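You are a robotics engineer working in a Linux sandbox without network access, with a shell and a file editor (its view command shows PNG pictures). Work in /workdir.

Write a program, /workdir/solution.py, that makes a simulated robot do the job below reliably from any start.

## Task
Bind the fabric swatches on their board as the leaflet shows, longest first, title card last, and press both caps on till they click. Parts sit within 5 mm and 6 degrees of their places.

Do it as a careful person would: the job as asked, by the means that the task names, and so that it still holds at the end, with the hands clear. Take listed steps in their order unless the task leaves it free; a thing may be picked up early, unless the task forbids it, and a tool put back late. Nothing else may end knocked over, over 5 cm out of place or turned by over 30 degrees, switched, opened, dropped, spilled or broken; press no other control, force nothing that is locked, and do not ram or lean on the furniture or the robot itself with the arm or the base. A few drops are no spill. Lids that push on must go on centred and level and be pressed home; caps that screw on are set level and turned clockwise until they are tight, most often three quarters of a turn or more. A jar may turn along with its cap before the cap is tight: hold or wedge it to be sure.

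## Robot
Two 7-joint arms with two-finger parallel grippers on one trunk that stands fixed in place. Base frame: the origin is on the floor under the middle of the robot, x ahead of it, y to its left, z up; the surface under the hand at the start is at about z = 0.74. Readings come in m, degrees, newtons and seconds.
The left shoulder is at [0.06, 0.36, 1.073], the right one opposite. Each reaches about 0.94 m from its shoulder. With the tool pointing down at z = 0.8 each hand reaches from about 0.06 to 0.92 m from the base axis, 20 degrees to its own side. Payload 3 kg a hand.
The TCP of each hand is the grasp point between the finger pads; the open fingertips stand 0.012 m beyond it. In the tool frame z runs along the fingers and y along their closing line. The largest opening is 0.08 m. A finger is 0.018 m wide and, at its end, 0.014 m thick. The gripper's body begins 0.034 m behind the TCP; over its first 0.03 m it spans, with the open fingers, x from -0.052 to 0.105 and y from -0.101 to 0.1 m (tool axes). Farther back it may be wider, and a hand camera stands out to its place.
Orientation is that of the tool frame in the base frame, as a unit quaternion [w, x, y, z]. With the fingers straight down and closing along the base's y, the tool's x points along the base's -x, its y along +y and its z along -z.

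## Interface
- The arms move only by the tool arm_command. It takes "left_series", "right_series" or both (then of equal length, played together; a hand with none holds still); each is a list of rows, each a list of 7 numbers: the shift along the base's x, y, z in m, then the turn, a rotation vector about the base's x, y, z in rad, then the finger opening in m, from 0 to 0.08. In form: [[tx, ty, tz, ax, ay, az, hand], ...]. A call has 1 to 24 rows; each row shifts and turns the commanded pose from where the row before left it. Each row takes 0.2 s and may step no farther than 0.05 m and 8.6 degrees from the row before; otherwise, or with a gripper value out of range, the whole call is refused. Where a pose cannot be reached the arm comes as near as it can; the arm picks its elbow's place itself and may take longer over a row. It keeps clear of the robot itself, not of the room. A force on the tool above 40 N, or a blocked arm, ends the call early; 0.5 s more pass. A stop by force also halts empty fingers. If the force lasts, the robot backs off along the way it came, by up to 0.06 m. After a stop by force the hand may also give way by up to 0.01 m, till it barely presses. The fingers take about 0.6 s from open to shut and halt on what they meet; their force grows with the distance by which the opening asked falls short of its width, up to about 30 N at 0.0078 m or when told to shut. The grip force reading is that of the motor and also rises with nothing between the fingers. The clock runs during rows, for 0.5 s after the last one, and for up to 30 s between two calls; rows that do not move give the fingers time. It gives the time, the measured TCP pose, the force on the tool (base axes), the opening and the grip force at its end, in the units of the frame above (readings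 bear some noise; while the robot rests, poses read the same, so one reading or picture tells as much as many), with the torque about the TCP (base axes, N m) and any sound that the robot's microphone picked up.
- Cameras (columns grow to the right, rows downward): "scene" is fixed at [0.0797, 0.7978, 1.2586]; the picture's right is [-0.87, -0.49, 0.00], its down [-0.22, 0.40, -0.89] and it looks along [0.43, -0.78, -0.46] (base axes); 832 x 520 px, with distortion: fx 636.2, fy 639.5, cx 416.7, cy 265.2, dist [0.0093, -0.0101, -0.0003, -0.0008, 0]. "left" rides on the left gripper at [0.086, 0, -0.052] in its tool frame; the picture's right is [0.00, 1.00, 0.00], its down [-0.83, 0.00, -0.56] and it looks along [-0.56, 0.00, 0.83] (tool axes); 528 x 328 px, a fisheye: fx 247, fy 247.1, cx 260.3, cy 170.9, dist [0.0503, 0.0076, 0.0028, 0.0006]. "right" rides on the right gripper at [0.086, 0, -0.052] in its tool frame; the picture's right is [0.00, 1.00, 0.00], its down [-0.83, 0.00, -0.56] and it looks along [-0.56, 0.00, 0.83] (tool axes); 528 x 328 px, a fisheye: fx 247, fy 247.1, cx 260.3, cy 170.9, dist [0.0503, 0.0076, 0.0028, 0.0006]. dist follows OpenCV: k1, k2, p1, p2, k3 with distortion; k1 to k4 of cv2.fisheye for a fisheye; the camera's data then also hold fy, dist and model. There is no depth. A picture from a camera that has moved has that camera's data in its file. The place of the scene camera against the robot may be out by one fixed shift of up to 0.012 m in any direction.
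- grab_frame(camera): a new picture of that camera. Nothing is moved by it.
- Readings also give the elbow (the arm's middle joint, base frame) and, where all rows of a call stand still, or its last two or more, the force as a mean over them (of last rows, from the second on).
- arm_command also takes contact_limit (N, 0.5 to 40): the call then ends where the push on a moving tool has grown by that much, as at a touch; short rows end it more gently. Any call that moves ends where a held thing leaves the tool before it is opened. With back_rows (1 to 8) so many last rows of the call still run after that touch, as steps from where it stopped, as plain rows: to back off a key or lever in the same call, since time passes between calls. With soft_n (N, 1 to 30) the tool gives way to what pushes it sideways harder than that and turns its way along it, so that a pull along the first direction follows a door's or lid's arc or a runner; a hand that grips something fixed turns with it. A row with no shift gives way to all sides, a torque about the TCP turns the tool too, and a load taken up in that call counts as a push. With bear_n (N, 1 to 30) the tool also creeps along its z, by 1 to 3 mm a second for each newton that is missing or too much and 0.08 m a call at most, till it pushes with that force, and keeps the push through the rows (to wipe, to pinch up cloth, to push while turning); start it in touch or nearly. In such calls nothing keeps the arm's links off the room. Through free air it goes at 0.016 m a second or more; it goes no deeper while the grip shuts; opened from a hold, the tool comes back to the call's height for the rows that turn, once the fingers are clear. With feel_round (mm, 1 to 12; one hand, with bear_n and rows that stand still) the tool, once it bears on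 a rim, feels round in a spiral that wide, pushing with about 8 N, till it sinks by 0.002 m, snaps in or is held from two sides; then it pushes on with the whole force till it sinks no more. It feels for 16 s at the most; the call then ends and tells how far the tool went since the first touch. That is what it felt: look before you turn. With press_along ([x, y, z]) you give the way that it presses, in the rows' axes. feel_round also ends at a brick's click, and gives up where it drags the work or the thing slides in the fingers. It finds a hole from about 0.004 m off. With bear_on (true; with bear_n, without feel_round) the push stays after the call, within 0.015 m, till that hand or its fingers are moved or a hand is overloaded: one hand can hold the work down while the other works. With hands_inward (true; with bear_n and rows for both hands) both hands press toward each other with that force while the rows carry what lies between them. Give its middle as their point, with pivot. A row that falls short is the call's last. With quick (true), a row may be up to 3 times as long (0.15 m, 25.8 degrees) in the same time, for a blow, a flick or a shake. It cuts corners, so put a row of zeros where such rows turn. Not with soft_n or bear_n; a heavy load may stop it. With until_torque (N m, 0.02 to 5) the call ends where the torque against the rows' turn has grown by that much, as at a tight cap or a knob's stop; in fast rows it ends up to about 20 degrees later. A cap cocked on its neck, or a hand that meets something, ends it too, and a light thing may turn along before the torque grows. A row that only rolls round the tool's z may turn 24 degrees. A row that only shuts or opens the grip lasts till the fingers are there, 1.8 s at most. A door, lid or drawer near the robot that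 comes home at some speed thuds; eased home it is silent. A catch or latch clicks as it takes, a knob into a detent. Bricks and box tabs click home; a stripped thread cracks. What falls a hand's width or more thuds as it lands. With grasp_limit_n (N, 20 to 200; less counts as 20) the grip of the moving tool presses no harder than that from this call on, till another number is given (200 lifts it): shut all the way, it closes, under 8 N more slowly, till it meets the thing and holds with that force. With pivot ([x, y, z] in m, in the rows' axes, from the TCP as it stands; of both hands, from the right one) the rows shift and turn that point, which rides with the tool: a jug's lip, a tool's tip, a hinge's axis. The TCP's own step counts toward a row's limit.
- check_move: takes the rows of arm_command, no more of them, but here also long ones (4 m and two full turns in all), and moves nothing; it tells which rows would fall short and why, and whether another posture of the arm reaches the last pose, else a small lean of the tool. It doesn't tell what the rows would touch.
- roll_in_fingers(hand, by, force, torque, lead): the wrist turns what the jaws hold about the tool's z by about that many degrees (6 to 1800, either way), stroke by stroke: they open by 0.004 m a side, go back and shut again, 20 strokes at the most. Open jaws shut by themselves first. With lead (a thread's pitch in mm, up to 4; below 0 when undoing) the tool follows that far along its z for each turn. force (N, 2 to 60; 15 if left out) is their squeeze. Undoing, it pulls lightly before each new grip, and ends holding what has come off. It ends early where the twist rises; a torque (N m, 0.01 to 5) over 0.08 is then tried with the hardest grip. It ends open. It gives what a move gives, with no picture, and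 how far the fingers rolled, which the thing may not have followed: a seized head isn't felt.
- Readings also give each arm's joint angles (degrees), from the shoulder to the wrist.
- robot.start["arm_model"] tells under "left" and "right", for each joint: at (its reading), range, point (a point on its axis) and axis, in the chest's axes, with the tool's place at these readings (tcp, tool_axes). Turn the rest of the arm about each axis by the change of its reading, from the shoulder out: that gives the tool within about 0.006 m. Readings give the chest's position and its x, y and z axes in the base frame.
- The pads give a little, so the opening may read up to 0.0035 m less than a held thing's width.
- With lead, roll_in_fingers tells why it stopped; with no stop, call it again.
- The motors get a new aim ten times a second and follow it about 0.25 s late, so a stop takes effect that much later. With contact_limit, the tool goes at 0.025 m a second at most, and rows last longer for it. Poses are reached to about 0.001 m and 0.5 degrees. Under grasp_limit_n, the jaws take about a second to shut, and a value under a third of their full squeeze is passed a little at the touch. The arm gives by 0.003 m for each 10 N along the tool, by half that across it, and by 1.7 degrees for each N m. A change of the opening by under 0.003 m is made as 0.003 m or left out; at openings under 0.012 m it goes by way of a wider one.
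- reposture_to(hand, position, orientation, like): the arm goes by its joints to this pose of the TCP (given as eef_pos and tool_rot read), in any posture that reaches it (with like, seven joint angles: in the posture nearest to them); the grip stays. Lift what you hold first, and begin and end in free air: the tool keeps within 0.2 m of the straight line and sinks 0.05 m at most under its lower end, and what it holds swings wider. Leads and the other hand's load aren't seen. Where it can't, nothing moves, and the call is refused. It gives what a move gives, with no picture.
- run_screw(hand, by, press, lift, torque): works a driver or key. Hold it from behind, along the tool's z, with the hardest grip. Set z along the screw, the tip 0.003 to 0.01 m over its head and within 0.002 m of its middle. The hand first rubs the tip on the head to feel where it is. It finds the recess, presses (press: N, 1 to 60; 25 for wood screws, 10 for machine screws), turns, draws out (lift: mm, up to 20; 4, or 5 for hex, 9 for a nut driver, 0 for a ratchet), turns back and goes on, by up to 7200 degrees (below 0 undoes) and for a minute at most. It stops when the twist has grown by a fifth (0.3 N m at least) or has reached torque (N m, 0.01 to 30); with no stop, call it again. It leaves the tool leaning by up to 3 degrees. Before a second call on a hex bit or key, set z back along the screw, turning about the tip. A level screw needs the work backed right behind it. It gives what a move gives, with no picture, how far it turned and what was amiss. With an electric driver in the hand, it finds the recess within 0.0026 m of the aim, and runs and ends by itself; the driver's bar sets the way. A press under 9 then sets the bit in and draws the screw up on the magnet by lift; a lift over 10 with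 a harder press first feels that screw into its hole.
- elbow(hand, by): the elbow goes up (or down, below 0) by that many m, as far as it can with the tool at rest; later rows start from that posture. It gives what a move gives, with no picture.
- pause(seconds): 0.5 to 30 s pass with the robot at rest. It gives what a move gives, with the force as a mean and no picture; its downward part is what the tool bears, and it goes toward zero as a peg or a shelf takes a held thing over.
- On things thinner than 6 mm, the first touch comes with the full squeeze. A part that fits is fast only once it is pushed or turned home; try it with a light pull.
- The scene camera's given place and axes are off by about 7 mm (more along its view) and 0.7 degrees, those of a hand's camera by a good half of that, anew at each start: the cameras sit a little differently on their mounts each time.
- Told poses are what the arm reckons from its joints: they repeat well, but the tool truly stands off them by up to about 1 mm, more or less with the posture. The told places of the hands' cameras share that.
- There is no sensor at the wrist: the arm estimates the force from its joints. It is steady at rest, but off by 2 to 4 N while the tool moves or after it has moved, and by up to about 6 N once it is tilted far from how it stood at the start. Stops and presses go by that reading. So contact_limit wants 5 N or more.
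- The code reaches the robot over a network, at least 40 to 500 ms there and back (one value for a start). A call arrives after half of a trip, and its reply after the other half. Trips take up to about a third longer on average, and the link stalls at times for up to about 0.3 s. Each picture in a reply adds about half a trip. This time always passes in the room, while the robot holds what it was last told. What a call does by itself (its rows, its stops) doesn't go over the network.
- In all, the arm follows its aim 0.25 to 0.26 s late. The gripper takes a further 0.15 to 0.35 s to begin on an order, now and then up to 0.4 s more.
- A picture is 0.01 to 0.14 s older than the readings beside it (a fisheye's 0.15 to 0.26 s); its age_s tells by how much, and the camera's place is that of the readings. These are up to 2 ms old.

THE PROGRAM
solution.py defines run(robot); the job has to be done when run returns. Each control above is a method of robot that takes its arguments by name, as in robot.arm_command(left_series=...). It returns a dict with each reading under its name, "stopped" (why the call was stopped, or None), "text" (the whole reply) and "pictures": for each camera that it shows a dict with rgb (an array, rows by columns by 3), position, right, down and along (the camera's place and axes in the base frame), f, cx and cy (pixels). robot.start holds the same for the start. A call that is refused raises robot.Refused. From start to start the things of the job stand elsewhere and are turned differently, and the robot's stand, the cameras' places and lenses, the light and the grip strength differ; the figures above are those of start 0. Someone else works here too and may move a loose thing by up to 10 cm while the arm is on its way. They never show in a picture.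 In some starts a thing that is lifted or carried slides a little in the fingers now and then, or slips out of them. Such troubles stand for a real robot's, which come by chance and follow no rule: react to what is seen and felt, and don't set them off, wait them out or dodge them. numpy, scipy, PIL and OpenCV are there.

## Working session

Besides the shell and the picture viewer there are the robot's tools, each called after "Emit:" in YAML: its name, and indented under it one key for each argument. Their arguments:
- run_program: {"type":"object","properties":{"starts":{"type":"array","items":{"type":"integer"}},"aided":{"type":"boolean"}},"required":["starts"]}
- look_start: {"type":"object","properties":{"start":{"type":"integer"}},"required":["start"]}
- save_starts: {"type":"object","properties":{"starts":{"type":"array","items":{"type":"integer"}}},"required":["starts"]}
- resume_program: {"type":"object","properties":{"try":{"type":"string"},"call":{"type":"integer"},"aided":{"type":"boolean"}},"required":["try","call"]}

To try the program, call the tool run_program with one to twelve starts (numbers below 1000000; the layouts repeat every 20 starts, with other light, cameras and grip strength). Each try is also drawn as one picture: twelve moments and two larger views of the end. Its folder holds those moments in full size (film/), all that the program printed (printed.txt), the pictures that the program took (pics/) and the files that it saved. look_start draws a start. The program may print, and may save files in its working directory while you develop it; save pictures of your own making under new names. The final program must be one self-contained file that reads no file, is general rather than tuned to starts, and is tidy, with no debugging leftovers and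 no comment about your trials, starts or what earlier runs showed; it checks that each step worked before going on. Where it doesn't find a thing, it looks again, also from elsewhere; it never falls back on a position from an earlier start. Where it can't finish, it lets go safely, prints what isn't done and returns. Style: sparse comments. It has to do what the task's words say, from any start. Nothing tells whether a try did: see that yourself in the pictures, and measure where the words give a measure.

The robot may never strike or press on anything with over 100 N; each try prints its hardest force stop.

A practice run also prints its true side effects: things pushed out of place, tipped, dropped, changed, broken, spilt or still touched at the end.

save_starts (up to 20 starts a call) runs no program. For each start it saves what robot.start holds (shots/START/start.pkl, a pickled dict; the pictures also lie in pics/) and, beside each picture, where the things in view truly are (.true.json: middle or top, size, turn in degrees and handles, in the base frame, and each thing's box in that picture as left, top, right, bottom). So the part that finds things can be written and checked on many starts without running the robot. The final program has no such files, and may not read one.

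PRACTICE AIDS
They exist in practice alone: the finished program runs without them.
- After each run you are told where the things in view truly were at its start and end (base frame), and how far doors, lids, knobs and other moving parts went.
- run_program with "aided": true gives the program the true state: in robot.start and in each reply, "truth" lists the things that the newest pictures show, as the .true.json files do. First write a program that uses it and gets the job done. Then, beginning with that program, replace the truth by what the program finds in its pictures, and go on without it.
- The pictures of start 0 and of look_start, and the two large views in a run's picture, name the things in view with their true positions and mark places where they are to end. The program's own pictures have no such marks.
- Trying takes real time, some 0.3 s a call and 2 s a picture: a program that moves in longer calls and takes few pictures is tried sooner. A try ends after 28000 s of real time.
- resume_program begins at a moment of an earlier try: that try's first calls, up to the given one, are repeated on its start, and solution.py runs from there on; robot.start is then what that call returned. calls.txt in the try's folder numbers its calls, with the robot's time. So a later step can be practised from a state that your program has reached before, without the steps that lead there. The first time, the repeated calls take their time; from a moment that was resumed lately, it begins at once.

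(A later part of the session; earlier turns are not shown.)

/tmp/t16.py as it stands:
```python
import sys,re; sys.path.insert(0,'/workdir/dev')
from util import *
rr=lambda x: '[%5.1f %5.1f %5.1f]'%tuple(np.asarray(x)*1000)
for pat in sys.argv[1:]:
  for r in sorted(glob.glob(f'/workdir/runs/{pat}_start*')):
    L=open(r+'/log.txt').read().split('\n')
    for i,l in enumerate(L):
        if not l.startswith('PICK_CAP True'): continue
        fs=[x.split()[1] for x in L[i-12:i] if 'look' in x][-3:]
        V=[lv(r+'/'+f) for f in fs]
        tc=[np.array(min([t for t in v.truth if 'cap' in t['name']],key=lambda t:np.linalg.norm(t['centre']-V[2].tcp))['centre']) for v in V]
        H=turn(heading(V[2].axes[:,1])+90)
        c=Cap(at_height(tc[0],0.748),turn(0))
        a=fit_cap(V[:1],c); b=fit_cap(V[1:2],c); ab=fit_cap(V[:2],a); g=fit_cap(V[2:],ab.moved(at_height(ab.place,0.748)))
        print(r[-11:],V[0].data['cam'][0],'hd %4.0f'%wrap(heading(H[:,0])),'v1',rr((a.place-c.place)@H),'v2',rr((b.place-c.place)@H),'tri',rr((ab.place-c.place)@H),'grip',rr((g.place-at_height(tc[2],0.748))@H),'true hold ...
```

View /workdir/runs/025_start50/film.png

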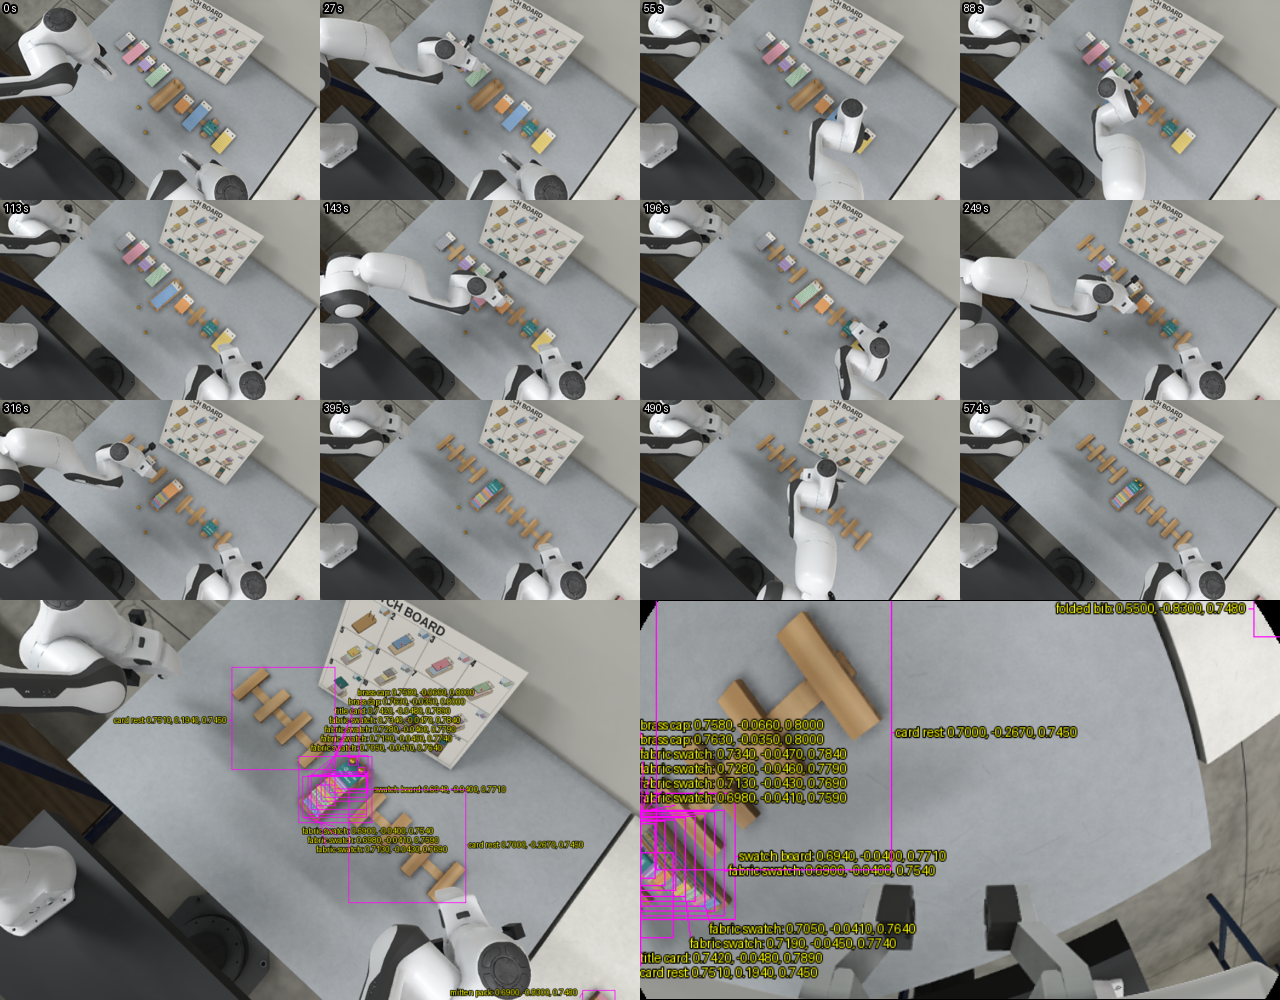

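```bash
cd /workdir; python /tmp/t15.py 025; python /tmp/t16.py 025; grep -n -A70 "EXAMINE_CAP" runs/025_start50/log.txt | cut -c1-200 | sed -n 1,175p
```

```text
025_start50 r 1st 0 ok   hd   15 ln   5 hold  [0.2, 0.7, -6.0] true [1.6, -0.2, -5.4] tilt 0 post err [-0.7, 0.8] cap-post [0.7, -0.4]
025_start50 r 1st 1 MISS hd   33 ln   5 hold  [-0.6, 0.4, -6.4] true [1.1, -0.7, -5.8] tilt 1 post err [-0.9, 1.1] cap-post [0.9, -0.2]
025_start50 r     1 MISS hd   33 ln   5 hold  [-0.6, 0.4, -6.4] true [1.5, -0.3, -5.8] tilt 2 post err [-0.8, 1.1] cap-post [3.7, 0.5]
025_start50 r     1 MISS hd   33 ln   5 hold  [-0.6, 0.4, -6.4] true [0.7, -1.0, -5.4] tilt 5 post err [-0.7, 1.3] cap-post [-1.3, 0.1]
025_start50 r     1 ok   hd   33 ln   5 hold  [-0.6, 0.4, -6.4] true [0.9, -0.7, -5.6] tilt 5 post err [-0.6, 1.1] cap-post [2.0, 1.5]
025_start50 r     1 MISS hd   33 ln   5 hold  [-0.6, 0.4, -6.4] true [1.1, -0.6, -5.7] tilt 5 post err [-0.9, 1.0] cap-post [-0.2, -1.8]
025_start50 r     1 MISS hd   33 ln   5 hold  [-0.6, 0.4, -6.4] true [0.8, -0.5, -5.6] tilt 5 post err [-0.9, 1.0] cap-post [-0.2, 1.8]
025_start50 r     1 ok   hd   33 ln   5 hold  [-0.6, 0.4, -6.4] true [0.7, -0.7, -5.9] tilt 5 post err [-0.9, 1.5] cap-post [1.2, -1.5]
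025_start51 l 1st 0 ok   hd    1 ln   5 hold  [0.1, 0.7, -5.7] true [0.2, 0.5, -6.7] tilt 0 post err [-0.9, 1.0] cap-post [-0.7, 0.7]
025_start51 l 1st 1 ok   hd  -10 ln   5 hold  [-0.2, 0.9, -6.7] true [1.2, 0.5, -7.2] tilt 0 post err [-1.3, 1.0] cap-post [0.1, 0.8]
025_start52 r 1st 0 ok   hd   23 ln   5 hold  [-0.2, 0.1, -6.1] true [1.6, -0.1, -6.2] tilt 0 post err [-1.0, 0.3] cap-post [0.6, -0.2]
025_start52 l 1st 1 ok   hd   25 ln   5 hold  [-0.1, -0.4, -5.9] true [2.0, 0.4, -6.1] tilt 0 post err [-2.2, -0.8] cap-post [-0.1, 0.2]
025_start53 l 1st 0 ok   hd  -31 ln   5 hold  [0.2, -0.8, -6.4] true [1.0, -1.1, -5.7] tilt 0 post err [-0.7, -0.0] cap-post [-0.1, -0.3]
025_start53 r 1st 1 ok   hd   47 ln   5 hold  [-0.4, 0.2, -5.6] true [-0.2, -0.6, -5.7] tilt 0 post err [-0.4, 0.6] cap-post [0.0, -0.3]
025_start54 l 1st 0 ok   hd   -9 ln   5 hold  [0.3, -1.1, -6.6] true [1.3, -0.3, -6.6] tilt 1 post err [0.0, -1.8] cap-post [0.7, -0.9]
025_start54 r 1st 1 ok   hd  -28 ln   5 hold  [0.0, -1.2, -5.6] true [0.4, -0.6, -6.3] tilt 1 post err [-1.2, 0.4] cap-post [-0.8, 0.7]
025_start55 l 1st 0 ok   hd  -16 ln   5 hold  [-0.3, -0.2, -5.6] true [-1.0, 0.5, -6.0] tilt 0 post err [1.0, -0.0] cap-post [0.6, 1.0]
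025_start55 l 1st 1 ok   hd  -34 ln   5 hold  [-0.3, 0.7, -5.4] true [-1.8, 0.5, -5.5] tilt 0 post err [0.5, 0.3] cap-post [-1.7, 0.0]
025_start56 r 1st 0 ok   hd   28 ln  23 hold  [0.1, -0.2, -8.6] true [1.0, 0.2, -7.5] tilt 0 post err [-1.6, -0.4] cap-post [-0.3, -0.1]
025_start56 l 1st 1 ok   hd  -37 ln  14 hold  [-0.0, -1.3, -7.4] true [-0.2, -0.5, -7.1] tilt 0 post err [0.4, -0.8] cap-post [0.3, -0.0]
025_start57 r 1st 0 ok   hd   40 ln   5 hold  [-0.1, 0.6, -6.6] true [-0.5, -0.1, -6.2] tilt 1 post err [1.4, 0.7] cap-post [0.8, -0.2]
025_start57 l 1st 1 ok   hd  -39 ln   5 hold  [-0.5, 0.7, -5.8] true [-0.8, -0.4, -6.7] tilt 0 post err [-1.0, 0.4] cap-post [-1.3, -0.7]
025_start58 r 1st 0 ok   hd  -12 ln   5 hold  [-0.1, -0.9, -6.1] true [0.6, -0.6, -5.3] tilt 1 post err [-0.1, -0.2] cap-post [0.7, 0.0]
025_start58 r 1st 1 ok   hd  -15 ln   5 hold  [-0.1, -0.9, -5.8] true [0.1, -0.7, -5.9] tilt 0 post err [-1.3, 0.6] cap-post [-0.9, 0.5]
025_start59 l 1st 0 ok   hd   23 ln -14 hold  [0.2, -1.1, -7.2] true [-1.2, -0.0, -7.9] tilt 0 post err [-0.7, -1.0] cap-post [-2.1, 0.4]
025_start59 l 1st 1 ok   hd   30 ln   5 hold  [-0.8, -0.5, -6.3] true [0.2, 0.5, -6.7] tilt 0 post err [-0.9, -0.5] cap-post [0.5, 0.0]
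025_start50 r hd   10 v1 [ -1.4   0.4   0.0] v2 [ -1.3   0.5   0.0] tri [ -1.5   0.5  -0.3] grip [ -1.7   0.6  -0.0] true hold [  1.9   0.0  -6.0] moved [  0.2   1.0   0.0]
025_start50 r hd   -0 v1 [ -1.3  -0.2   0.0] v2 [ -1.0  -0.0   0.0] tri [ -1.4  -0.1  -0.3] grip [ -1.4  -0.0   0.0] true hold [  0.7   0.5  -6.5] moved [ -0.0   1.0   0.0]
025_start51 l hd   30 v1 [ -0.4   1.0   0.0] v2 [ -0.6   1.1   0.0] tri [ -0.2   1.1   0.5] grip [ -0.8   0.3   0.0] true hold [ -0.1   0.5  -6.5] moved [ -0.4   1.4   0.0]
025_start51 l hd  -10 v1 [ -0.7   0.1   0.0] v2 [ -0.5  -0.2   0.0] tri [ -0.7  -0.1  -0.3] grip [ -0.9   0.2   0.0] true hold [  0.6   0.7  -6.9] moved [  0.0   0.0   0.0]
025_start52 r hd   -0 v1 [ -1.2   0.8   0.0] v2 [ -0.8   0.7   0.0] tri [ -1.2   0.8  -0.4] grip [ -1.4  -0.1   0.0] true hold [  1.0   0.2  -6.2] moved [ -0.0   1.0   0.0]
025_start52 l hd   21 v1 [ -1.8  -1.0   0.0] v2 [ -2.1  -1.0   0.0] tri [ -1.7  -1.0   0.5] grip [ -2.0   0.0   0.0] true hold [  1.2  -0.3  -6.5] moved [ -0.4  -0.9   0.0]
025_start53 l hd   20 v1 [ -0.6   0.4   0.0] v2 [ -0.4   0.3   0.0] tri [ -0.6   0.4  -0.2] grip [ -0.6  -0.5   0.0] true hold [  0.8  -0.4  -6.4] moved [  0.0   0.0   0.0]
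025_start53 r hd    0 v1 [ -0.6   0.3   0.0] v2 [ -0.9  -0.0   0.0] tri [ -0.4   0.1   0.7] grip [ -1.2   0.1   0.0] true hold [ -0.1   0.1  -6.3] moved [  0.0   0.0   0.0]
025_start54 l hd   10 v1 [ -1.2  -0.8   0.0] v2 [ -0.9  -0.8   0.0] tri [ -1.2  -0.8  -0.3] grip [ -2.0  -0.8  -0.0] true hold [  2.3  -0.4  -6.6] moved [  0.8  -1.2   0.0]
025_start54 r hd  -70 v1 [ -0.6  -0.5   0.0] v2 [ -0.8  -0.6   0.0] tri [ -0.6  -0.6   0.2] grip [ -1.1  -0.9   0.0] true hold [  0.2  -0.3  -6.3] moved [ -0.3  -0.9   0.0]
025_start55 l hd    0 v1 [  0.5   0.5  -0.0] v2 [  0.4   0.0  -0.0] tri [  0.5   0.2   0.0] grip [ -0.5  -0.7   0.0] true hold [ -0.7   0.4  -6.3] moved [  0.0   0.0   0.0]
025_start55 l hd   10 v1 [  0.9  -0.4  -0.0] v2 [  1.0  -0.6  -0.0] tri [  1.2  -0.5   0.3] grip [  0.4  -0.4   0.0] true hold [ -1.6  -0.1  -6.1] moved [ -0.2  -1.0   0.0]
025_start56 r hd   30 v1 [ -1.3  -0.0   0.0] v2 [ -1.0  -0.2   0.0] tri [ -1.4  -0.1  -1.0] grip [ -1.2  -0.5  -0.0] true hold [  1.5   0.3  -8.1] moved [  0.0   0.0   0.0]
025_start56 l hd  -10 v1 [ -0.3  -1.0   0.0] v2 [ -0.2  -1.0   0.0] tri [ -0.3  -1.0  -0.2] grip [ -0.3  -1.2  -0.0] true hold [  0.4  -0.2  -7.2] moved [  0.2  -1.0   0.0]
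025_start57 r hd   10 v1 [  0.1   1.4  -0.0] v2 [  0.2   1.3  -0.0] tri [  0.1   1.4  -0.1] grip [  0.0   1.1  -0.0] true hold [  0.0  -0.4  -6.5] moved [  0.2   1.0   0.0]
025_start57 l hd   30 v1 [ -0.4   1.1   0.0] v2 [ -0.4   1.0   0.0] tri [ -0.3   1.1   0.1] grip [ -0.4   1.0   0.0] true hold [ -1.0  -0.2  -6.5] moved [ -0.9   0.5   0.0]
025_start58 r hd   -0 v1 [ -0.8  -0.0   0.0] v2 [ -0.8  -0.8   0.0] tri [ -1.1  -0.5  -0.5] grip [ -1.1  -0.6  -0.0] true hold [  0.9  -0.4  -6.1] moved [  0.0  -1.0   0.0]
025_start58 r hd  -10 v1 [  0.2   0.8  -0.0] v2 [ -0.2   0.1   0.0] tri [  0.4   0.4   0.6] grip [ -0.2  -0.1   0.0] true hold [ -0.5  -0.7  -6.3] moved [  0.0   0.0   0.0]
025_start59 l hd -170 v1 [  1.5   0.9  -0.0] v2 [  1.4   1.0  -0.0] tri [  1.6   1.0   0.1] grip [ -0.4   1.0   0.0] true hold [ -1.5  -0.2  -8.0] moved [  0.2   1.0   0.0]
025_start59 l hd  -10 v1 [ -0.2  -1.4  -0.0] v2 [  0.2  -1.4  -0.0] tri [ -0.2  -1.4  -0.4] grip [ -0.9  -1.5   0.0] true hold [  0.6   0.0  -6.7] moved [  0.2  -1.0   0.0]
333:EXAMINE_CAP at [542.9, 27.2, 748.1] dome -180/0 sup 0.81 | err [-1.1, -0.8, 0.1] true tilt 0 yaw -126
334-PLAN_CAP right hd 10 lean 5 op 0.034 off [0.0, 0.0, 6.3]
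335-  play l 15  -> [0.5806, 0.4408, 0.9198] hd 35 ln 5 F [0.6, -0.7, -0.1] op 0.0676 t 410.6   
336-  play r 17  -> [0.4922, 0.0189, 0.84] hd 10 ln 5 F [0.4, 0.8, -0.1] op 0.0344 t 414.9   
337-  look v075.pkl
338-  play r 3  -> [0.543, 0.0274, 0.8402] hd 10 ln 5 F [1.2, 2.8, 0.3] op 0.0344 t 416.9   
339-  play r 3 {'contact_limit': 9} -> [0.5424, 0.0283, 0.7797] hd 10 ln 5 F [0.8, 1.1, 2.2] op 0.0344 t 420.4   
340-  look v076.pkl
341-  play r 7 {'contact_limit': 9} -> [0.5422, 0.0283, 0.7539] hd 10 ln 5 F [-0.7, 0.6, 1.1] op 0.0344 t 423.9   
342-  play r 4 {'grasp_limit_n': 25} -> [0.5421, 0.0286, 0.754] hd 10 ln 5 F [-0.3, 1.2, 1.4] op 0.0164 t 426.3   
343-  look v077.pkl
344-  play r 4  -> [0.5424, 0.028, 0.8401] hd 10 ln 5 F [1.3, 1.3, 0.6] op 0.0164 t 428.6   
345-PICK_CAP True
346-  play r 11  -> [0.7128, -0.1023, 0.8356] hd 15 ln 5 F [0.4, 2.3, 1.3] op 0.0164 t 431.7   
347-  look v078.pkl
348-REGARD_CAP [0.2, 0.7, -6.0]
349-  board ([754.6, -49.7, 802.0], -9.9, 31.5, 0.9)
350-  play r 4  -> [0.7568, -0.0343, 0.8214] hd 15 ln 5 F [0.3, 0.7, 1.5] op 0.0164 t 434.1   
351-  play r 1  -> [0.7574, -0.0352, 0.8194] hd 15 ln 5 F [0.4, 2.0, -0.1] op 0.0164 t 435.2   
352-  look v079.pkl
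353-REGARD_CAP [0.2, 0.7, -6.0]
354-  play r 5 {'contact_limit': 7} -> [0.7575, -0.0353, 0.8101] hd 15 ln 5 F [-0.7, 2.2, 0.9] op 0.0164 t 437.6   
355-  play r 6 {'contact_limit': 14} -> [0.7586, -0.0347, 0.805] hd 15 ln 5 F [-3.6, 1.7, 12.7] op 0.0164 t 439.6  ['heard: snap'] 
356-  play r 4  -> [0.7585, -0.0348, 0.805] hd 15 ln 5 F [0.0, 2.9, -0.2] op 0.0254 t 442.1   
357-  play r 7  -> [0.7022, -0.0497, 0.8263] hd 15 ln 5 F [-2.5, 0.2, 2.1] op 0.0254 t 444.4   
358-STRAIGHTEN right
359-  play r 17  -> [0.5797, -0.4398, 0.9198] hd -35 ln 5 F [1.3, 1.7, 2.5] op 0.0254 t 448.7   
360-  play r 15  -> [0.7023, -0.0491, 0.8341] hd 15 ln 6 F [-0.1, 2.7, 0.9] op 0.0254 t 454.2   
361-  look v080.pkl
362-  board ([752.3, -50.9, 802.0], 5.5, 30.3, 0.7)
363-PRESS_CAP True
364-SET_CAP True
365-  play r 15  -> [0.4265, -0.105, 0.8356] hd 24 ln 4 F [0.1, 2.7, 1.6] op 0.0254 t 458.7   
366-  look v081.pkl
367-  play r 7  -> [0.4666, -0.1466, 0.8347] hd 24 ln 4 F [-0.9, 2.0, 0.4] op 0.0254 t 461.5   
368-  look v082.pkl
369-  play r 9  -> [0.4227, -0.0464, 0.8352] hd 24 ln 4 F [0.5, 1.4, 1.2] op 0.0254 t 464.7   
370-  look v083.pkl
371:EXAMINE_CAP at [473.1, -82.9, 748.4] dome -180/0 sup 0.86 | err [-0.9, 0.1, 0.4] true tilt 0 yaw 64
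372-PLAN_CAP right hd 0 lean 5 op 0.034 off [0.0, 0.0, 6.3]
373-  play r 9  -> [0.4217, -0.082, 0.8405] hd 0 ln 5 F [2.1, 1.9, 2.1] op 0.0344 t 469.7   
374-  look v084.pkl
375-  play r 3  -> [0.4729, -0.0843, 0.8403] hd 0 ln 5 F [0.4, 1.5, 0.4] op 0.0344 t 471.8   
376-  play r 3 {'contact_limit': 9} -> [0.4719, -0.0834, 0.7794] hd 0 ln 5 F [-0.3, 1.5, -0.4] op 0.0344 t 475.2   
377-  look v085.pkl
378-  play r 7 {'contact_limit': 9} -> [0.4734, -0.0824, 0.7545] hd -0 ln 5 F [2.4, 0.5, 0.6] op 0.0344 t 478.7   
379-  play r 4 {'grasp_limit_n': 25} -> [0.4733, -0.0825, 0.7545] hd -0 ln 5 F [2.7, 0.4, 0.5] op 0.0158 t 481.2   
380-  look v086.pkl
381-  play r 4  -> [0.4728, -0.0825, 0.8399] hd -0 ln 5 F [-1.6, 1.4, -0.6] op 0.0158 t 483.4   
382-PICK_CAP True
383-  play r 11  -> [0.7323, -0.1118, 0.8348] hd 33 ln 5 F [0.9, 2.5, 1.8] op 0.0158 t 486.6   
384-  look v087.pkl
385-REGARD_CAP [-0.6, 0.4, -6.4]
386-  board ([756.0, -50.1, 802.0], -8.0, 32.0, 0.8)
387-  play r 3  -> [0.7541, -0.0664, 0.8222] hd 33 ln 5 F [0.3, 3.3, 0.9] op 0.0158 t 488.6   
388-  play r 1  -> [0.7547, -0.066, 0.8198] hd 33 ln 5 F [0.0, 1.5, 0.2] op 0.0158 t 489.7   
389-  look v088.pkl
390-REGARD_CAP [-0.6, 0.4, -6.4]
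391-  play r 5 {'contact_limit': 7} -> [0.7548, -0.0659, 0.8143] hd 33 ln 5 F [-1.4, 1.2, 1.8] op 0.0158 t 492.1 STOP the force on the tool changed by as much as w  
392-  play r 7  -> [0.734, -0.113, 0.8356] hd 33 ln 5 F [1.0, 1.5, 0.1] op 0.0158 t 494.5   
393-  look v089.pkl
394-REGARD_CAP [-0.6, 0.4, -6.4]
395-  board ([756.7, -50.1, 802.0], -10.0, 32.0, 0.8)
396-  play r 3  -> [0.7555, -0.0643, 0.8213] hd 33 ln 5 F [1.0, 3.6, 0.3] op 0.0158 t 496.8   
397-  play r 1  -> [0.7568, -0.0646, 0.8206] hd 33 ln 5 F [1.0, 2.6, 0.2] op 0.0158 t 497.9   
398-  play r 1  -> [0.756, -0.0649, 0.8191] hd 33 ln 5 F [1.0, 2.1, 1.1] op 0.0158 t 498.9   
399-  play r 1  -> [0.7562, -0.0651, 0.8194] hd 33 ln 5 F [1.2, 2.2, 1.0] op 0.0158 t 500.0   
400-  play r 1  -> [0.7569, -0.0645, 0.8192] hd 33 ln 5 F [0.7, 2.0, 0.7] op 0.0158 t 501.1   
401-  play r 1  -> [0.7568, -0.0645, 0.8192] hd 33 ln 5 F [0.6, 1.8, 0.6] op 0.0158 t 502.1   
402-  play r 1  -> [0.7563, -0.0652, 0.82] hd 33 ln 5 F [0.5, 2.3, 0.5] op 0.0158 t 503.2   
403-  play r 1  -> [0.7561, -0.0652, 0.8198] hd 33 ln 5 F [0.5, 2.2, 0.3] op 0.0158 t 504.2   
404-  play r 1  -> [0.7566, -0.0646, 0.8188] hd 33 ln 5 F [1.7, 2.1, 0.6] op 0.0158 t 505.3   
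405-  look v090.pkl
406-REGARD_CAP [-0.6, 0.4, -6.4]
407-  play r 5 {'contact_limit': 7} -> [0.7562, -0.064, 0.8153] hd 33 ln 5 F [-0.4, 2.6, 1.6] op 0.0158 t 507.6 STOP the force on the tool changed by as much as w  
408-  play r 7  -> [0.7341, -0.1123, 0.8348] hd 33 ln 5 F [0.8, 1.3, -0.3] op 0.0158 t 510.0   
409-  look v091.pkl
410-REGARD_CAP [-0.6, 0.4, -6.4]
411-  board ([756.6, -49.9, 802.0], -10.0, 32.0, 0.8)
412-  play r 3  -> [0.7527, -0.0666, 0.8224] hd 33 ln 5 F [1.2, 2.5, 1.1] op 0.0158 t 512.2   
413-  play r 1  -> [0.7529, -0.0664, 0.8196] hd 33 ln 5 F [-0.5, 0.3, 1.0] op 0.0158 t 513.3   
414-  play r 1  -> [0.7529, -0.0664, 0.8196] hd 33 ln 5 F [-0.4, 0.4, 0.8] op 0.0155 t 514.3   
415-  play r 1  -> [0.7534, -0.0676, 0.8196] hd 33 ln 5 F [-0.2, 0.3, 0.6] op 0.0155 t 515.4   
416-  play r 1  -> [0.7529, -0.0665, 0.8194] hd 33 ln 5 F [-0.4, -0.1, -0.1] op 0.0155 t 516.5   
417-  look v092.pkl
418-REGARD_CAP [-0.6, 0.4, -6.4]
419-  play r 5 {'contact_limit': 7} -> [0.753, -0.0666, 0.8158] hd 33 ln 5 F [-1.2, 1.9, 0.3] op 0.0155 t 518.7 STOP the force on the tool changed by as much as w  
420-  play r 7  -> [0.7339, -0.112, 0.8345] hd 33 ln 5 F [0.2, 3.0, 2.5] op 0.0155 t 521.0   
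421-  look v093.pkl
422-REGARD_CAP [-0.6, 0.4, -6.4]
423-  board ([756.3, -49.9, 802.0], -8.0, 32.0, 0.8)
424-  play r 3  -> [0.7548, -0.0639, 0.8225] hd 33 ln 5 F [-0.4, 1.1, 0.2] op 0.0155 t 523.1   
425-  play r 1  -> [0.7549, -0.0639, 0.8196] hd 33 ln 5 F [-0.1, 1.0, 1.3] op 0.0155 t 524.2   
426-  look v094.pkl
427-REGARD_CAP [-0.6, 0.4, -6.4]
428-  play r 5 {'contact_limit': 7} -> [0.7555, -0.0638, 0.815] hd 33 ln 5 F [0.0, 1.0, 5.5] op 0.0155 t 526.6   
429-  play r 7  -> [0.7331, -0.1127, 0.831] hd 33 ln 5 F [0.9, 1.5, -0.2] op 0.0155 t 529.0   
430-STRAIGHTEN right
431-  play r 17  -> [0.579, -0.4404, 0.9199] hd -34 ln 5 F [-0.8, 1.8, -1.0] op 0.0155 t 533.3   
432-  play r 15  -> [0.7335, -0.1123, 0.8351] hd 33 ln 5 F [-1.4, 1.2, 0.4] op 0.0155 t 538.5   
433-  look v095.pkl
434-REGARD_CAP [-0.6, 0.4, -6.4]
435-  board ([756.1, -50.2, 802.0], -8.0, 32.0, 0.8)
436-  play r 3  -> [0.7545, -0.0683, 0.8227] hd 33 ln 5 F [-0.5, 2.8, 2.2] op 0.0155 t 540.6   
437-  play r 1  -> [0.7548, -0.0681, 0.8197] hd 33 ln 5 F [1.2, 0.8, 1.7] op 0.0155 t 541.7   
438-  look v096.pkl
439-REGARD_CAP [-0.6, 0.4, -6.4]
440-  play r 5 {'contact_limit': 7} -> [0.7553, -0.0679, 0.8157] hd 33 ln 5 F [-1.1, 0.2, 2.9] op 0.0155 t 544.1 STOP the force on the tool changed by as much as w  
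441-  play r 7  -> [0.7333, -0.1129, 0.8352] hd 33 ln 5 F [-0.1, 2.2, 1.6] op 0.0155 t 546.5   
```

```bash
cd /workdir; grep -n "49[0-4]\.[0-9]\|507\.[0-9]\|518\.[0-9]" runs/025_start50/calls.txt | cut -c1-220; ls runs | tr '\n' ' '; grep -l feel_round -r runs/*/calls.txt | head; grep -n "capmiss\|STOP the force" runs/024_start4[378]/log.txt | cut -c1-200 | head -30
```

```text
277:277 490.1 s grab_frame
278:278 492.1 s arm_command
279:279 494.5 s arm_command
280:280 494.9 s grab_frame
291:291 507.6 s arm_command
300:300 518.7 s arm_command
002_start4 003_start4 004_start4 005_start4 006_start0 006_start1 006_start10 006_start2 006_start3 006_start5 006_start6 006_start7 006_start8 006_start9 007_start12 007_start15 007_start16 007_start19 007_start4 008_start1 009_start1 010_start1 011_start1 012_start1 013_start1 014_start0 014_start2 014_start3 014_start4 015_start0 015_start2 015_start3 015_start4 015_start5 015_start6 015_start7 015_start8 016_start1 016_start10 016_start11 016_start12 016_start13 016_start14 016_start15 016_start16 016_start17 016_start18 016_start19 016_start9 017_start1 017_start12 017_start15 017_start16 017_start19 017_start9 018_start0 018_start2 018_start5 018_start7 019_start0 019_start12 019_start2 019_start7 020_start0 021_start0 022_start0 022_start23 022_start34 022_start7 023_start0 023_start16 023_start7 023_start9 024_start40 024_start41 024_start42 024_start43 024_start44 024_start45 024_start46 024_start47 024_start48 024_start49 025_start50 025_start51 025_start52 025_start53 025_start54 025_start55 025_start56 025_start57 025_start58 025_start59 runs/024_start43/log.txt:360:  play l 5 {'contact_limit': 7} -> [0.6881, 0.0227, 0.8157] hd -29 ln 5 F [0.2, 0.0, 2.5] op 0.0156 t 439.7 STOP the force on the tool changed by as much as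 w  
runs/024_start43/log.txt:376:  play l 5 {'contact_limit': 7} -> [0.6897, 0.0207, 0.8157] hd -38 ln 5 F [-0.1, 0.2, 2.7] op 0.0156 t 455.1 STOP the force on the tool changed by as much as w  
runs/024_start43/log.txt:389:  play l 6 {'contact_limit': 14} -> [0.6865, 0.0236, 0.806] hd -38 ln 5 F [-0.3, 0.8, 0.9] op 0.0156 t 468.2 STOP the force on the tool changed by as much as w ['heard: sn
runs/024_start43/log.txt:424:  play r 6 {'contact_limit': 14} -> [0.6944, -0.0077, 0.8063] hd -41 ln 5 F [-0.2, 1.0, -0.9] op 0.0158 t 516.2 STOP the force on the tool changed by as much as w ['heard:
runs/024_start47/log.txt:226:  play r 13 {'contact_limit': 6} -> [0.6742, -0.0117, 0.7621] hd -170 ln 0 F [0.2, -0.7, 1.9] op 0.0 t 300.1 STOP the force on the tool changed by as much as w  
runs/024_start47/log.txt:243:  play l 13 {'contact_limit': 6} -> [0.6518, -0.027, 0.764] hd 101 ln -0 F [-1.3, -1.5, 1.1] op 0.0 t 337.5 STOP the force on the tool changed by as much as w  
runs/024_start47/log.txt:260:  play r 13 {'contact_limit': 6} -> [0.6752, -0.0002, 0.7596] hd -80 ln 0 F [-0.6, -0.7, 0.9] op 0.0 t 376.1 STOP the force on the tool changed by as much as w  
runs/024_start47/log.txt:276:  play r 13 {'contact_limit': 6} -> [0.6658, -0.0034, 0.7606] hd -126 ln 0 F [0.7, -0.2, 1.5] op 0.0 t 409.8 STOP the force on the tool changed by as much as w  
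runs/024_start47/log.txt:310:  play r 13 {'contact_limit': 6} -> [0.6507, -0.011, 0.7572] hd -82 ln -0 F [-0.4, 0.2, 1.4] op 0.0 t 492.6 STOP the force on the tool changed by as much as w  
runs/024_start47/log.txt:400:  play r 13 {'contact_limit': 6} -> [0.6048, -0.06, 0.767] hd -216 ln 0 F [-0.4, -0.2, 2.4] op 0.0 t 625.5 STOP the force on the tool changed by as much as w  
runs/024_start47/log.txt:437:  play l 13 {'contact_limit': 6} -> [0.6209, -0.0504, 0.7629] hd 190 ln -18 F [0.1, -0.9, 2.9] op 0.0 t 711.9 STOP the force on the tool changed by as much as w  
runs/024_start47/log.txt:454:  play r 13 {'contact_limit': 6} -> [0.6193, -0.0352, 0.7571] hd -81 ln 0 F [-2.4, 0.1, 1.0] op 0.0 t 749.6 STOP the force on the tool changed by as much as w  
runs/024_start47/log.txt:455:  play r 5 {'bear_n': 6} -> [0.6173, -0.019, 0.7572] hd -81 ln 0 F [-3.2, 0.1, 4.3] op 0.0 t 751.4 STOP the force on the tool passed its limit at 40   
runs/024_start47/log.txt:473:  play l 7 {'contact_limit': 9} -> [0.5872, -0.0314, 0.7659] hd 10 ln 27 F [-0.1, -0.2, 3.0] op 0.0669 t 783.9 STOP the force on the tool changed by as much as w  
runs/024_start47/log.txt:491:  play l 7 {'contact_limit': 9} -> [0.6554, -0.0201, 0.7646] hd 9 ln 12 F [1.8, -0.4, 2.1] op 0.0629 t 817.6 STOP the force on the tool changed by as much as w  
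runs/024_start47/log.txt:509:  play l 7 {'contact_limit': 9} -> [0.5881, -0.0308, 0.7657] hd 9 ln 27 F [-0.3, -1.8, 2.0] op 0.0669 t 851.0 STOP the force on the tool changed by as much as w  
runs/024_start47/log.txt:526:  play r 7 {'contact_limit': 9} -> [0.5869, -0.032, 0.7656] hd 9 ln 27 F [-0.4, -1.3, 3.4] op 0.0635 t 878.3 STOP the force on the tool changed by as much as w  
runs/024_start47/log.txt:540:  play l 13 {'contact_limit': 6} -> [0.6213, -0.0257, 0.7575] hd 9 ln 0 F [0.0, 0.0, 1.6] op 0.0 t 901.0 STOP the force on the tool changed by as much as w  
runs/024_start47/log.txt:673:  play l 13 {'contact_limit': 6} -> [0.6053, 0.0237, 0.7687] hd 90 ln -0 F [0.5, -0.9, 1.5] op 0.0 t 1082.9 STOP the force on the tool changed by as much as w  
runs/024_start47/log.txt:674:  play l 9 {'bear_n': 6} -> [0.6048, 0.0071, 0.7686] hd 90 ln 0 F [-1.8, -0.7, 3.8] op 0.0 t 1084.7 STOP the force on the tool passed its limit at 40   
runs/024_start47/log.txt:721:  play l 5 {'contact_limit': 7} -> [0.6949, 0.0822, 0.8165] hd 26 ln 5 F [0.4, -0.4, 2.2] op 0.0163 t 1146.0 STOP the force on the tool changed by as much as w  
runs/024_start47/log.txt:734:  play l 5 {'contact_limit': 7} -> [0.6971, 0.0833, 0.8164] hd 26 ln 5 F [0.5, -1.1, 1.5] op 0.0163 t 1159.2 STOP the force on the tool changed by as much as w  
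runs/024_start47/log.txt:763:  play l 5 {'contact_limit': 7} -> [0.6957, 0.0838, 0.8162] hd 26 ln 5 F [-0.4, 0.0, 1.9] op 0.0163 t 1188.6 STOP the force on the tool changed by as much as w  
runs/024_start47/log.txt:792:  play l 5 {'contact_limit': 7} -> [0.694, 0.0826, 0.8164] hd 26 ln 5 F [0.3, -0.8, 1.3] op 0.0158 t 1217.3 STOP the force on the tool changed by as much as w  
runs/024_start47/log.txt:808:  play l 5 {'contact_limit': 7} -> [0.6974, 0.0805, 0.8163] hd 26 ln 5 F [-0.1, -0.9, 1.6] op 0.0158 t 1233.2 STOP the force on the tool changed by as much as w  
runs/024_start47/log.txt:849:  play r 6 {'contact_limit': 14} -> [0.6951, 0.0818, 0.8053] hd 44 ln 5 F [1.5, 1.7, 2.1] op 0.0161 t 1295.9 STOP the force on the tool changed by as much as w ['heard: sn
runs/024_start47/log.txt:887:  play r 6 {'contact_limit': 14} -> [0.6929, 0.05, 0.8056] hd 33 ln 5 F [-1.7, -1.0, 1.1] op 0.0163 t 1343.5 STOP the force on the tool changed by as much as w ['heard: sn
runs/024_start48/log.txt:349:  play l 5 {'contact_limit': 7} -> [0.7441, 0.1231, 0.8166] hd 21 ln 5 F [-0.6, -0.2, 0.9] op 0.0162 t 339.9 STOP the force on the tool changed by as much as w  
runs/024_start48/log.txt:358:  play l 5 {'contact_limit': 7} -> [0.7476, 0.1233, 0.8159] hd 21 ln 5 F [0.8, 0.9, -0.4] op 0.016 t 346.6 STOP the force on the tool changed by as much as w  
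runs/024_start48/log.txt:368:  play l 5 {'contact_limit': 7} -> [0.7427, 0.1218, 0.8166] hd 21 ln 5 F [2.1, 0.7, 1.2] op 0.016 t 353.9 STOP the force on the tool changed by as much as w  
```

```bash
cd /workdir; cat > solution.py <<'E'
import numpy as np
def run(robot):
    s=robot.start
    h='right' if s['right_opening']<0.02 else 'left'
    print(h,s[h+'_eef_pos'],s[h+'_wrist_force'])
    still=[[0,0,0,0,0,0,0.0]]
    def show(r):
        print(r['text'][:1500]); print([ (t['name'],t['centre'],t['tilt'],t['yaw']) for t in r.get('truth') or [] if 'cap' in t['name'] or 'board' in t['name']])
    r=robot.arm_command(**{h+'_series':still*4},bear_n=8,feel_round=4,press_along=[0,0,-1])
    show(r)
    show(robot.grab_frame(camera=h))
    r=robot.arm_command(**{h+'_series':[[0,0,-0.003,0,0,0,0.0]]*4+still},contact_limit=14)
    show(r)
    show(robot.grab_frame(camera=h))
E
```

```text
(no output)
```

Emit:
resume_program:
  try: "025_start50"
  call: 278
  aided: true

```text
start 50: the program ran to its end; ended at 509 s after 4 calls; force stops 0; side effects: swatch cap is still touched; picture: runs/026_start50/film.png
truly, at the start (base frame, m): swatch board middle [0.688, -0.037, 0.771], turned -98.0 degrees; fabric swatch middle [0.702, -0.224, 0.753], turned -93.0 degrees; fabric swatch middle [0.755, 0.237, 0.753], turned -96.0 degrees; fabric swatch middle [0.737, 0.064, 0.753], turned -96.0 degrees; fabric swatch middle [0.692, -0.397, 0.753], turned -93.0 degrees; fabric swatch middle [0.764, 0.324, 0.753], turned -96.0 degrees; fabric swatch middle [0.707, -0.137, 0.753], turned -93.0 degrees; fabric swatch middle [0.746, 0.151, 0.753], turned -96.0 degrees; title card middle [0.697, -0.311, 0.753], turned -93.0 degrees; brass cap middle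 [0.544, 0.028, 0.748], turned -126.0 degrees; brass cap middle [0.474, -0.083, 0.748], turned 64.0 degrees; card rest middle [0.7, -0.267, 0.745], turned -93.0 degrees; card rest middle [0.751, 0.194, 0.745], turned -96.0 degrees
truly, at the end (base frame, m): swatch board middle [0.691, -0.036, 0.771], turned -98.0 degrees; fabric swatch middle [0.687, -0.036, 0.754], turned -98.0 degrees; fabric swatch middle [0.695, -0.037, 0.759], turned -98.0 degrees; fabric swatch middle [0.702, -0.037, 0.764], turned -99.0 degrees; fabric swatch middle [0.71, -0.038, 0.769], turned -98.0 degrees; fabric swatch middle [0.717, -0.04, 0.774], turned -98.0 degrees; fabric swatch middle [0.725, -0.041, 0.779], turned -98.0 degrees; fabric swatch middle [0.732, -0.042, 0.784], turned -98.0 degrees; title card middle [0.74, -0.043, 0.789], turned -98.0 degrees; brass cap middle [0.76, -0.03, 0.8], turned -121.0 degrees; brass cap middle [0.756, -0.061, 0.8], turned 100.0 degrees; card rest middle [0.7, -0.267, 0.745], turned -93.0 degrees; swatch leaflet middle [1.0, -0.015, 0.873], turned -84.0 degrees; card rest middle [0.751, 0.194, 0.745], turned -96.0 degrees
rist_force: [1.0, -1.7, -0.1]
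left_mean force: [1.79, -0.91, -0.7]
left_torque: [0.49, -0.01, 0.19]
left_opening: 0.0676
left_finger_force: 0.1
left_joint angles: [-17.5, 7.9, 9.0, 134.7, -6.0, 33.5, -148.8]
left_elbow: [0.1819, 0.3851, 1.375]
right_eef_pos: [0.7536, -0.0618, 0.8061]
right_tool_rot: [-0.014, 0.957, 0.285, 0.046]
right_wrist_force: [-0.3, 2.5, 0.1]
right_mean force: [-0.48, 1.17, 8.26]
right_torque: [-0.44, 0.02, 0.15]
right_opening: 0.0155
right_finger_force: 23.2
right_joint angles: [9.9, 55.6, 17.8, 76.5, -18.9, 45.2, -180.8]
right_elbow: [0.3562, -0.2829, 1.186]
right joints allow a turn about the tool's z of: [330.0, -40.0]
the right tool went since the first touch: [-0.0012, 0.0043, -0.0011]
chest position: [0.0002, 0.0001, 1.073]
chest axes: [[1.0, 0.0, 0.0], [0.0, 1.0, 0.0], [0.0, 0.0, 1.0]]
heard: snap
stopped in row 4 (right hand): it sank and bears again, or is held from two sides; the commanded pose is now the measured one
[('swatch board', [0.69, -0.036, 0.771], 0, -98.0), ('brass cap', [0.76, -0.03, 0.8], 0, -121.0), ('brass cap', [0.755, -0.062, 0.8], 0, 100.0)]
taken
[('swatch board', [0.69, -0.036, 0.771], 0, -98.0), ('brass cap', [0.76, -0.03, 0.8], 0, -121.0), ('brass cap', [0.755, -0.062, 0.8], 0, 100.0)]
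t: 508.6
left_eef_pos: [0.5801, 0.4399, 0.9201]
left_tool_rot: [-0.012, 0.953, 0.3, 0.038]
left_wrist_force: [1.5, -2.4, -0.2]
left_torque: [0.41, 0.09, 0.24]
left_opening: 0.0676
left_finger_force: 0.2
left_joint angles: [-17.5, 7.9, 9.0, 134.7, -6.0, 33.5, -148.8]
left_elbow: [0.1819, 0.3851, 1.375]
right_eef_pos: [0.7546, -0.0616, 0.8059]
right_tool_rot: [-0.014, 0.957, 0.284, 0.049]
right_wrist_force: [-0.3, 3.2, 0.8]
right_torque: [-0.44, -0.11, 0.12]
right_opening: 0.0155
right_finger_force: 22.6
right_joint angles: [9.8, 55.6, 17.9, 76.8, -19.2, 44.6, -180.6]
right_elbow: [0.356, -0.2829, 1.1868]
right joints allow a turn about the tool's z of: [330.0, -40.0]
chest position: [0.0002, 0.0001, 1.073]
chest axes: [[1.0, 0.0, 0.0], [0.0, 1.0, 0.0], [0.0, 0.0, 1.0]]
stopped in row 5 (right hand): the force on the tool changed by as much as was asked; the commanded pose now lies on the row's line, as far along as the tool got
[('swatch board', [0.691, -0.036, 0.771], 0, -98.0), ('brass cap', [0.76, -0.03, 0.8], 0, -121.0), ('brass cap', [0.756, -0.061, 0.8], 0, 100.0)]
taken
[('swatch board', [0.691, -0.036, 0.771], 0, -98.0), ('brass cap', [0.76, -0.03, 0.8], 0, -121.0), ('brass cap', [0.756, -0.061, 0.8], 0, 100.0)]
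```

```bash
cd /workdir; cat > solution.py <<'E'
import numpy as np
def run(robot):
    s=robot.start
    h='right' if s['right_opening']<0.02 else 'left'
    print(h,s[h+'_eef_pos'],s[h+'_wrist_force'])
    still=[[0,0,0,0,0,0,0.0]]
    def show(r):
        print(r.get('t'),r.get(h+'_eef_pos'),r.get(h+'_opening'),[l for l in r['text'].split('\n') if any(k in l for k in('heard','stopped','first touch'))]); print([ (t['name'],t['centre'],t['tilt'],t['yaw']) for t in r.get('truth') or [] if 'cap' in t['name'] or 'board' in t['name']])
    show(robot.grab_frame(camera=h))
    r=robot.arm_command(**{h+'_series':still*4},bear_n=8,feel_round=4,press_along=[0,0,-1])
    show(r)
    r=robot.arm_command(**{h+'_series':[[0,0,-0.003,0,0,0,0.0]]*4+still},contact_limit=14)
    show(r)
E
grep " 439.7 s" runs/024_start43/calls.txt; grep " 1146.0 s" runs/024_start47/calls.txt; grep " 339.9 s" runs/024_start48/calls.txt; grep -n "contact_limit': 7}" runs/024_start4[01245689]/log.txt | grep STOP | cut -c1-160
```

```text
255 439.7 s arm_command
506 1146.0 s arm_command
245 339.9 s arm_command
runs/024_start40/log.txt:77:  play r 10 {'contact_limit': 7} -> [0.4301, -0.1277, 0.7666] hd -178 ln 20 F [0.3, -0.6, 0.3] op 0.0554 t 95.6 STOP the force on th
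runs/024_start41/log.txt:359:  play r 5 {'contact_limit': 7} -> [0.746, 0.0159, 0.8154] hd 39 ln 5 F [-0.9, -0.1, 0.1] op 0.0157 t 462.4 STOP the force on the t
runs/024_start42/log.txt:375:  play l 5 {'contact_limit': 7} -> [0.6993, 0.0855, 0.8151] hd 27 ln 5 F [-0.4, -0.8, -0.1] op 0.0161 t 423.6 STOP the force on the
runs/024_start42/log.txt:388:  play l 5 {'contact_limit': 7} -> [0.7009, 0.0868, 0.8156] hd 27 ln 5 F [0.7, -1.3, 0.8] op 0.0161 t 434.7 STOP the force on the t
runs/024_start45/log.txt:347:  play r 5 {'contact_limit': 7} -> [0.728, 0.0256, 0.8152] hd 20 ln 5 F [2.6, 1.8, 0.6] op 0.0156 t 373.9 STOP the force on the too
runs/024_start45/log.txt:357:  play r 5 {'contact_limit': 7} -> [0.7291, 0.0276, 0.8153] hd 30 ln 5 F [1.6, 1.2, 0.7] op 0.0156 t 382.3 STOP the force on the to
runs/024_start46/log.txt:109:  play l 10 {'contact_limit': 7} -> [0.6231, 0.0247, 0.7713] hd 8 ln 12 F [-2.4, 0.2, 2.9] op 0.0554 t 131.5 STOP the force on the 
runs/024_start48/log.txt:349:  play l 5 {'contact_limit': 7} -> [0.7441, 0.1231, 0.8166] hd 21 ln 5 F [-0.6, -0.2, 0.9] op 0.0162 t 339.9 STOP the force on the 
runs/024_start48/log.txt:358:  play l 5 {'contact_limit': 7} -> [0.7476, 0.1233, 0.8159] hd 21 ln 5 F [0.8, 0.9, -0.4] op 0.016 t 346.6 STOP the force on the to
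runs/024_start48/log.txt:368:  play l 5 {'contact_limit': 7} -> [0.7427, 0.1218, 0.8166] hd 21 ln 5 F [2.1, 0.7, 1.2] op 0.016 t 353.9 STOP the force on the too
runs/024_start48/log.txt:379:  play l 5 {'contact_limit': 7} -> [0.7449, 0.1236, 0.8162] hd 21 ln 5 F [0.1, 0.2, 0.4] op 0.016 t 361.8 STOP the force on the too
runs/024_start48/log.txt:388:  play l 5 {'contact_limit': 7} -> [0.7445, 0.121, 0.8161] hd 21 ln 5 F [2.0, 0.3, -2.8] op 0.016 t 368.2 STOP the force on the too
runs/024_start48/log.txt:397:  play l 5 {'contact_limit': 7} -> [0.7442, 0.1232, 0.8163] hd 21 ln 5 F [1.0, -0.7, 0.1] op 0.016 t 374.4 STOP the force on the to
runs/024_start48/log.txt:413:  play l 5 {'contact_limit': 7} -> [0.7473, 0.1207, 0.8157] hd 21 ln 5 F [0.0, 0.0, 1.9] op 0.016 t 386.5 STOP the force on the too
```

Emit:
resume_program:
  try: "024_start43"
  call: 255
  aided: true

```text
start 43: the program ran to its end; ended at 452 s after 3 calls; force stops 0; side effects: swatch cap is still touched; picture: runs/027_start43/film.png
truly, at the start (base frame, m): swatch board middle [0.624, -0.007, 0.771], turned -76.0 degrees; fabric swatch middle [0.636, -0.214, 0.753], turned -89.0 degrees; fabric swatch middle [0.605, 0.275, 0.753], turned -96.0 degrees; fabric swatch middle [0.586, 0.102, 0.753], turned -96.0 degrees; fabric swatch middle [0.64, -0.388, 0.753], turned -89.0 degrees; fabric swatch middle [0.614, 0.362, 0.753], turned -96.0 degrees; fabric swatch middle [0.634, -0.127, 0.753], turned -89.0 degrees; fabric swatch middle [0.595, 0.189, 0.753], turned -96.0 degrees; title card middle [0.638, -0.301, 0.753], turned -89.0 degrees; brass cap middle [0.436, 0.235, 0.748], turned -121.0 degrees; brass cap middle [0.494, -0.28, 0.748], turned 31.0 degrees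; card rest middle [0.637, -0.258, 0.745], turned -89.0 degrees; card rest middle [0.6, 0.232, 0.745], turned -96.0 degrees; swatch leaflet middle [0.861, -0.111, 0.873], turned -96.0 degrees
truly, at the end (base frame, m): swatch board middle [0.623, -0.012, 0.771], turned -77.0 degrees; fabric swatch middle [0.62, -0.013, 0.754], turned -77.0 degrees; fabric swatch middle [0.627, -0.011, 0.759], turned -77.0 degrees; fabric swatch middle [0.635, -0.01, 0.764], turned -77.0 degrees; fabric swatch middle [0.641, -0.008, 0.769], turned -77.0 degrees; fabric swatch middle [0.649, -0.006, 0.774], turned -77.0 degrees; fabric swatch middle [0.657, -0.004, 0.779], turned -77.0 degrees; fabric swatch middle [0.663, -0.003, 0.784], turned -77.0 degrees; title card middle [0.671, -0.001, 0.789], turned -77.0 degrees; brass cap middle [0.687, 0.018, 0.802], turned 130.0 degrees; brass cap middle [0.494, -0.28, 0.748], turned 31.0 degrees; swatch leaflet middle [0.861, -0.111, 0.873], turned -96.0 degrees; card rest middle [0.6, 0.232, 0.745], turned -96.0 degrees; card rest middle [0.637, -0.258, 0.745], turned -89.0 degrees; mitten pack middle [0.59, -0.78, 0.748], turned -4.0 degrees; folded bib middle [0.45, -0.78, 0.748], turned 3.0 degrees
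left [0.688, 0.0227, 0.8158] [0.2, 0.0, 2.5]
None None None []
[('swatch board', [0.624, -0.008, 0.771], 0, -76.0), ('brass cap', [0.688, 0.022, 0.81], 1, 131.0), ('brass cap', [0.494, -0.28, 0.748], 0, 31.0)]
449.9 [0.6858, 0.0183, 0.8078] 0.0156 ['the left tool went since the first touch: [-0.0026, -0.0041, -0.0076]', 'stopped in row 4 (left hand): it sank and bears again, or is held from two sides; the commanded pose is now the measured one']
[('swatch board', [0.622, -0.012, 0.771], 0, -77.0), ('brass cap', [0.686, 0.018, 0.803], 17, 129.0), ('brass cap', [0.494, -0.28, 0.748], 0, 31.0)]
451.7 [0.6867, 0.0182, 0.8071] 0.0156 ["stopped in row 4 (left hand): the force on the tool changed by as much as was asked; the commanded pose now lies on the row's line, as far along as the tool got"]
[('swatch board', [0.623, -0.012, 0.771], 0, -77.0), ('brass cap', [0.687, 0.018, 0.802], 16, 130.0), ('brass cap', [0.494, -0.28, 0.748], 0, 31.0)]
```

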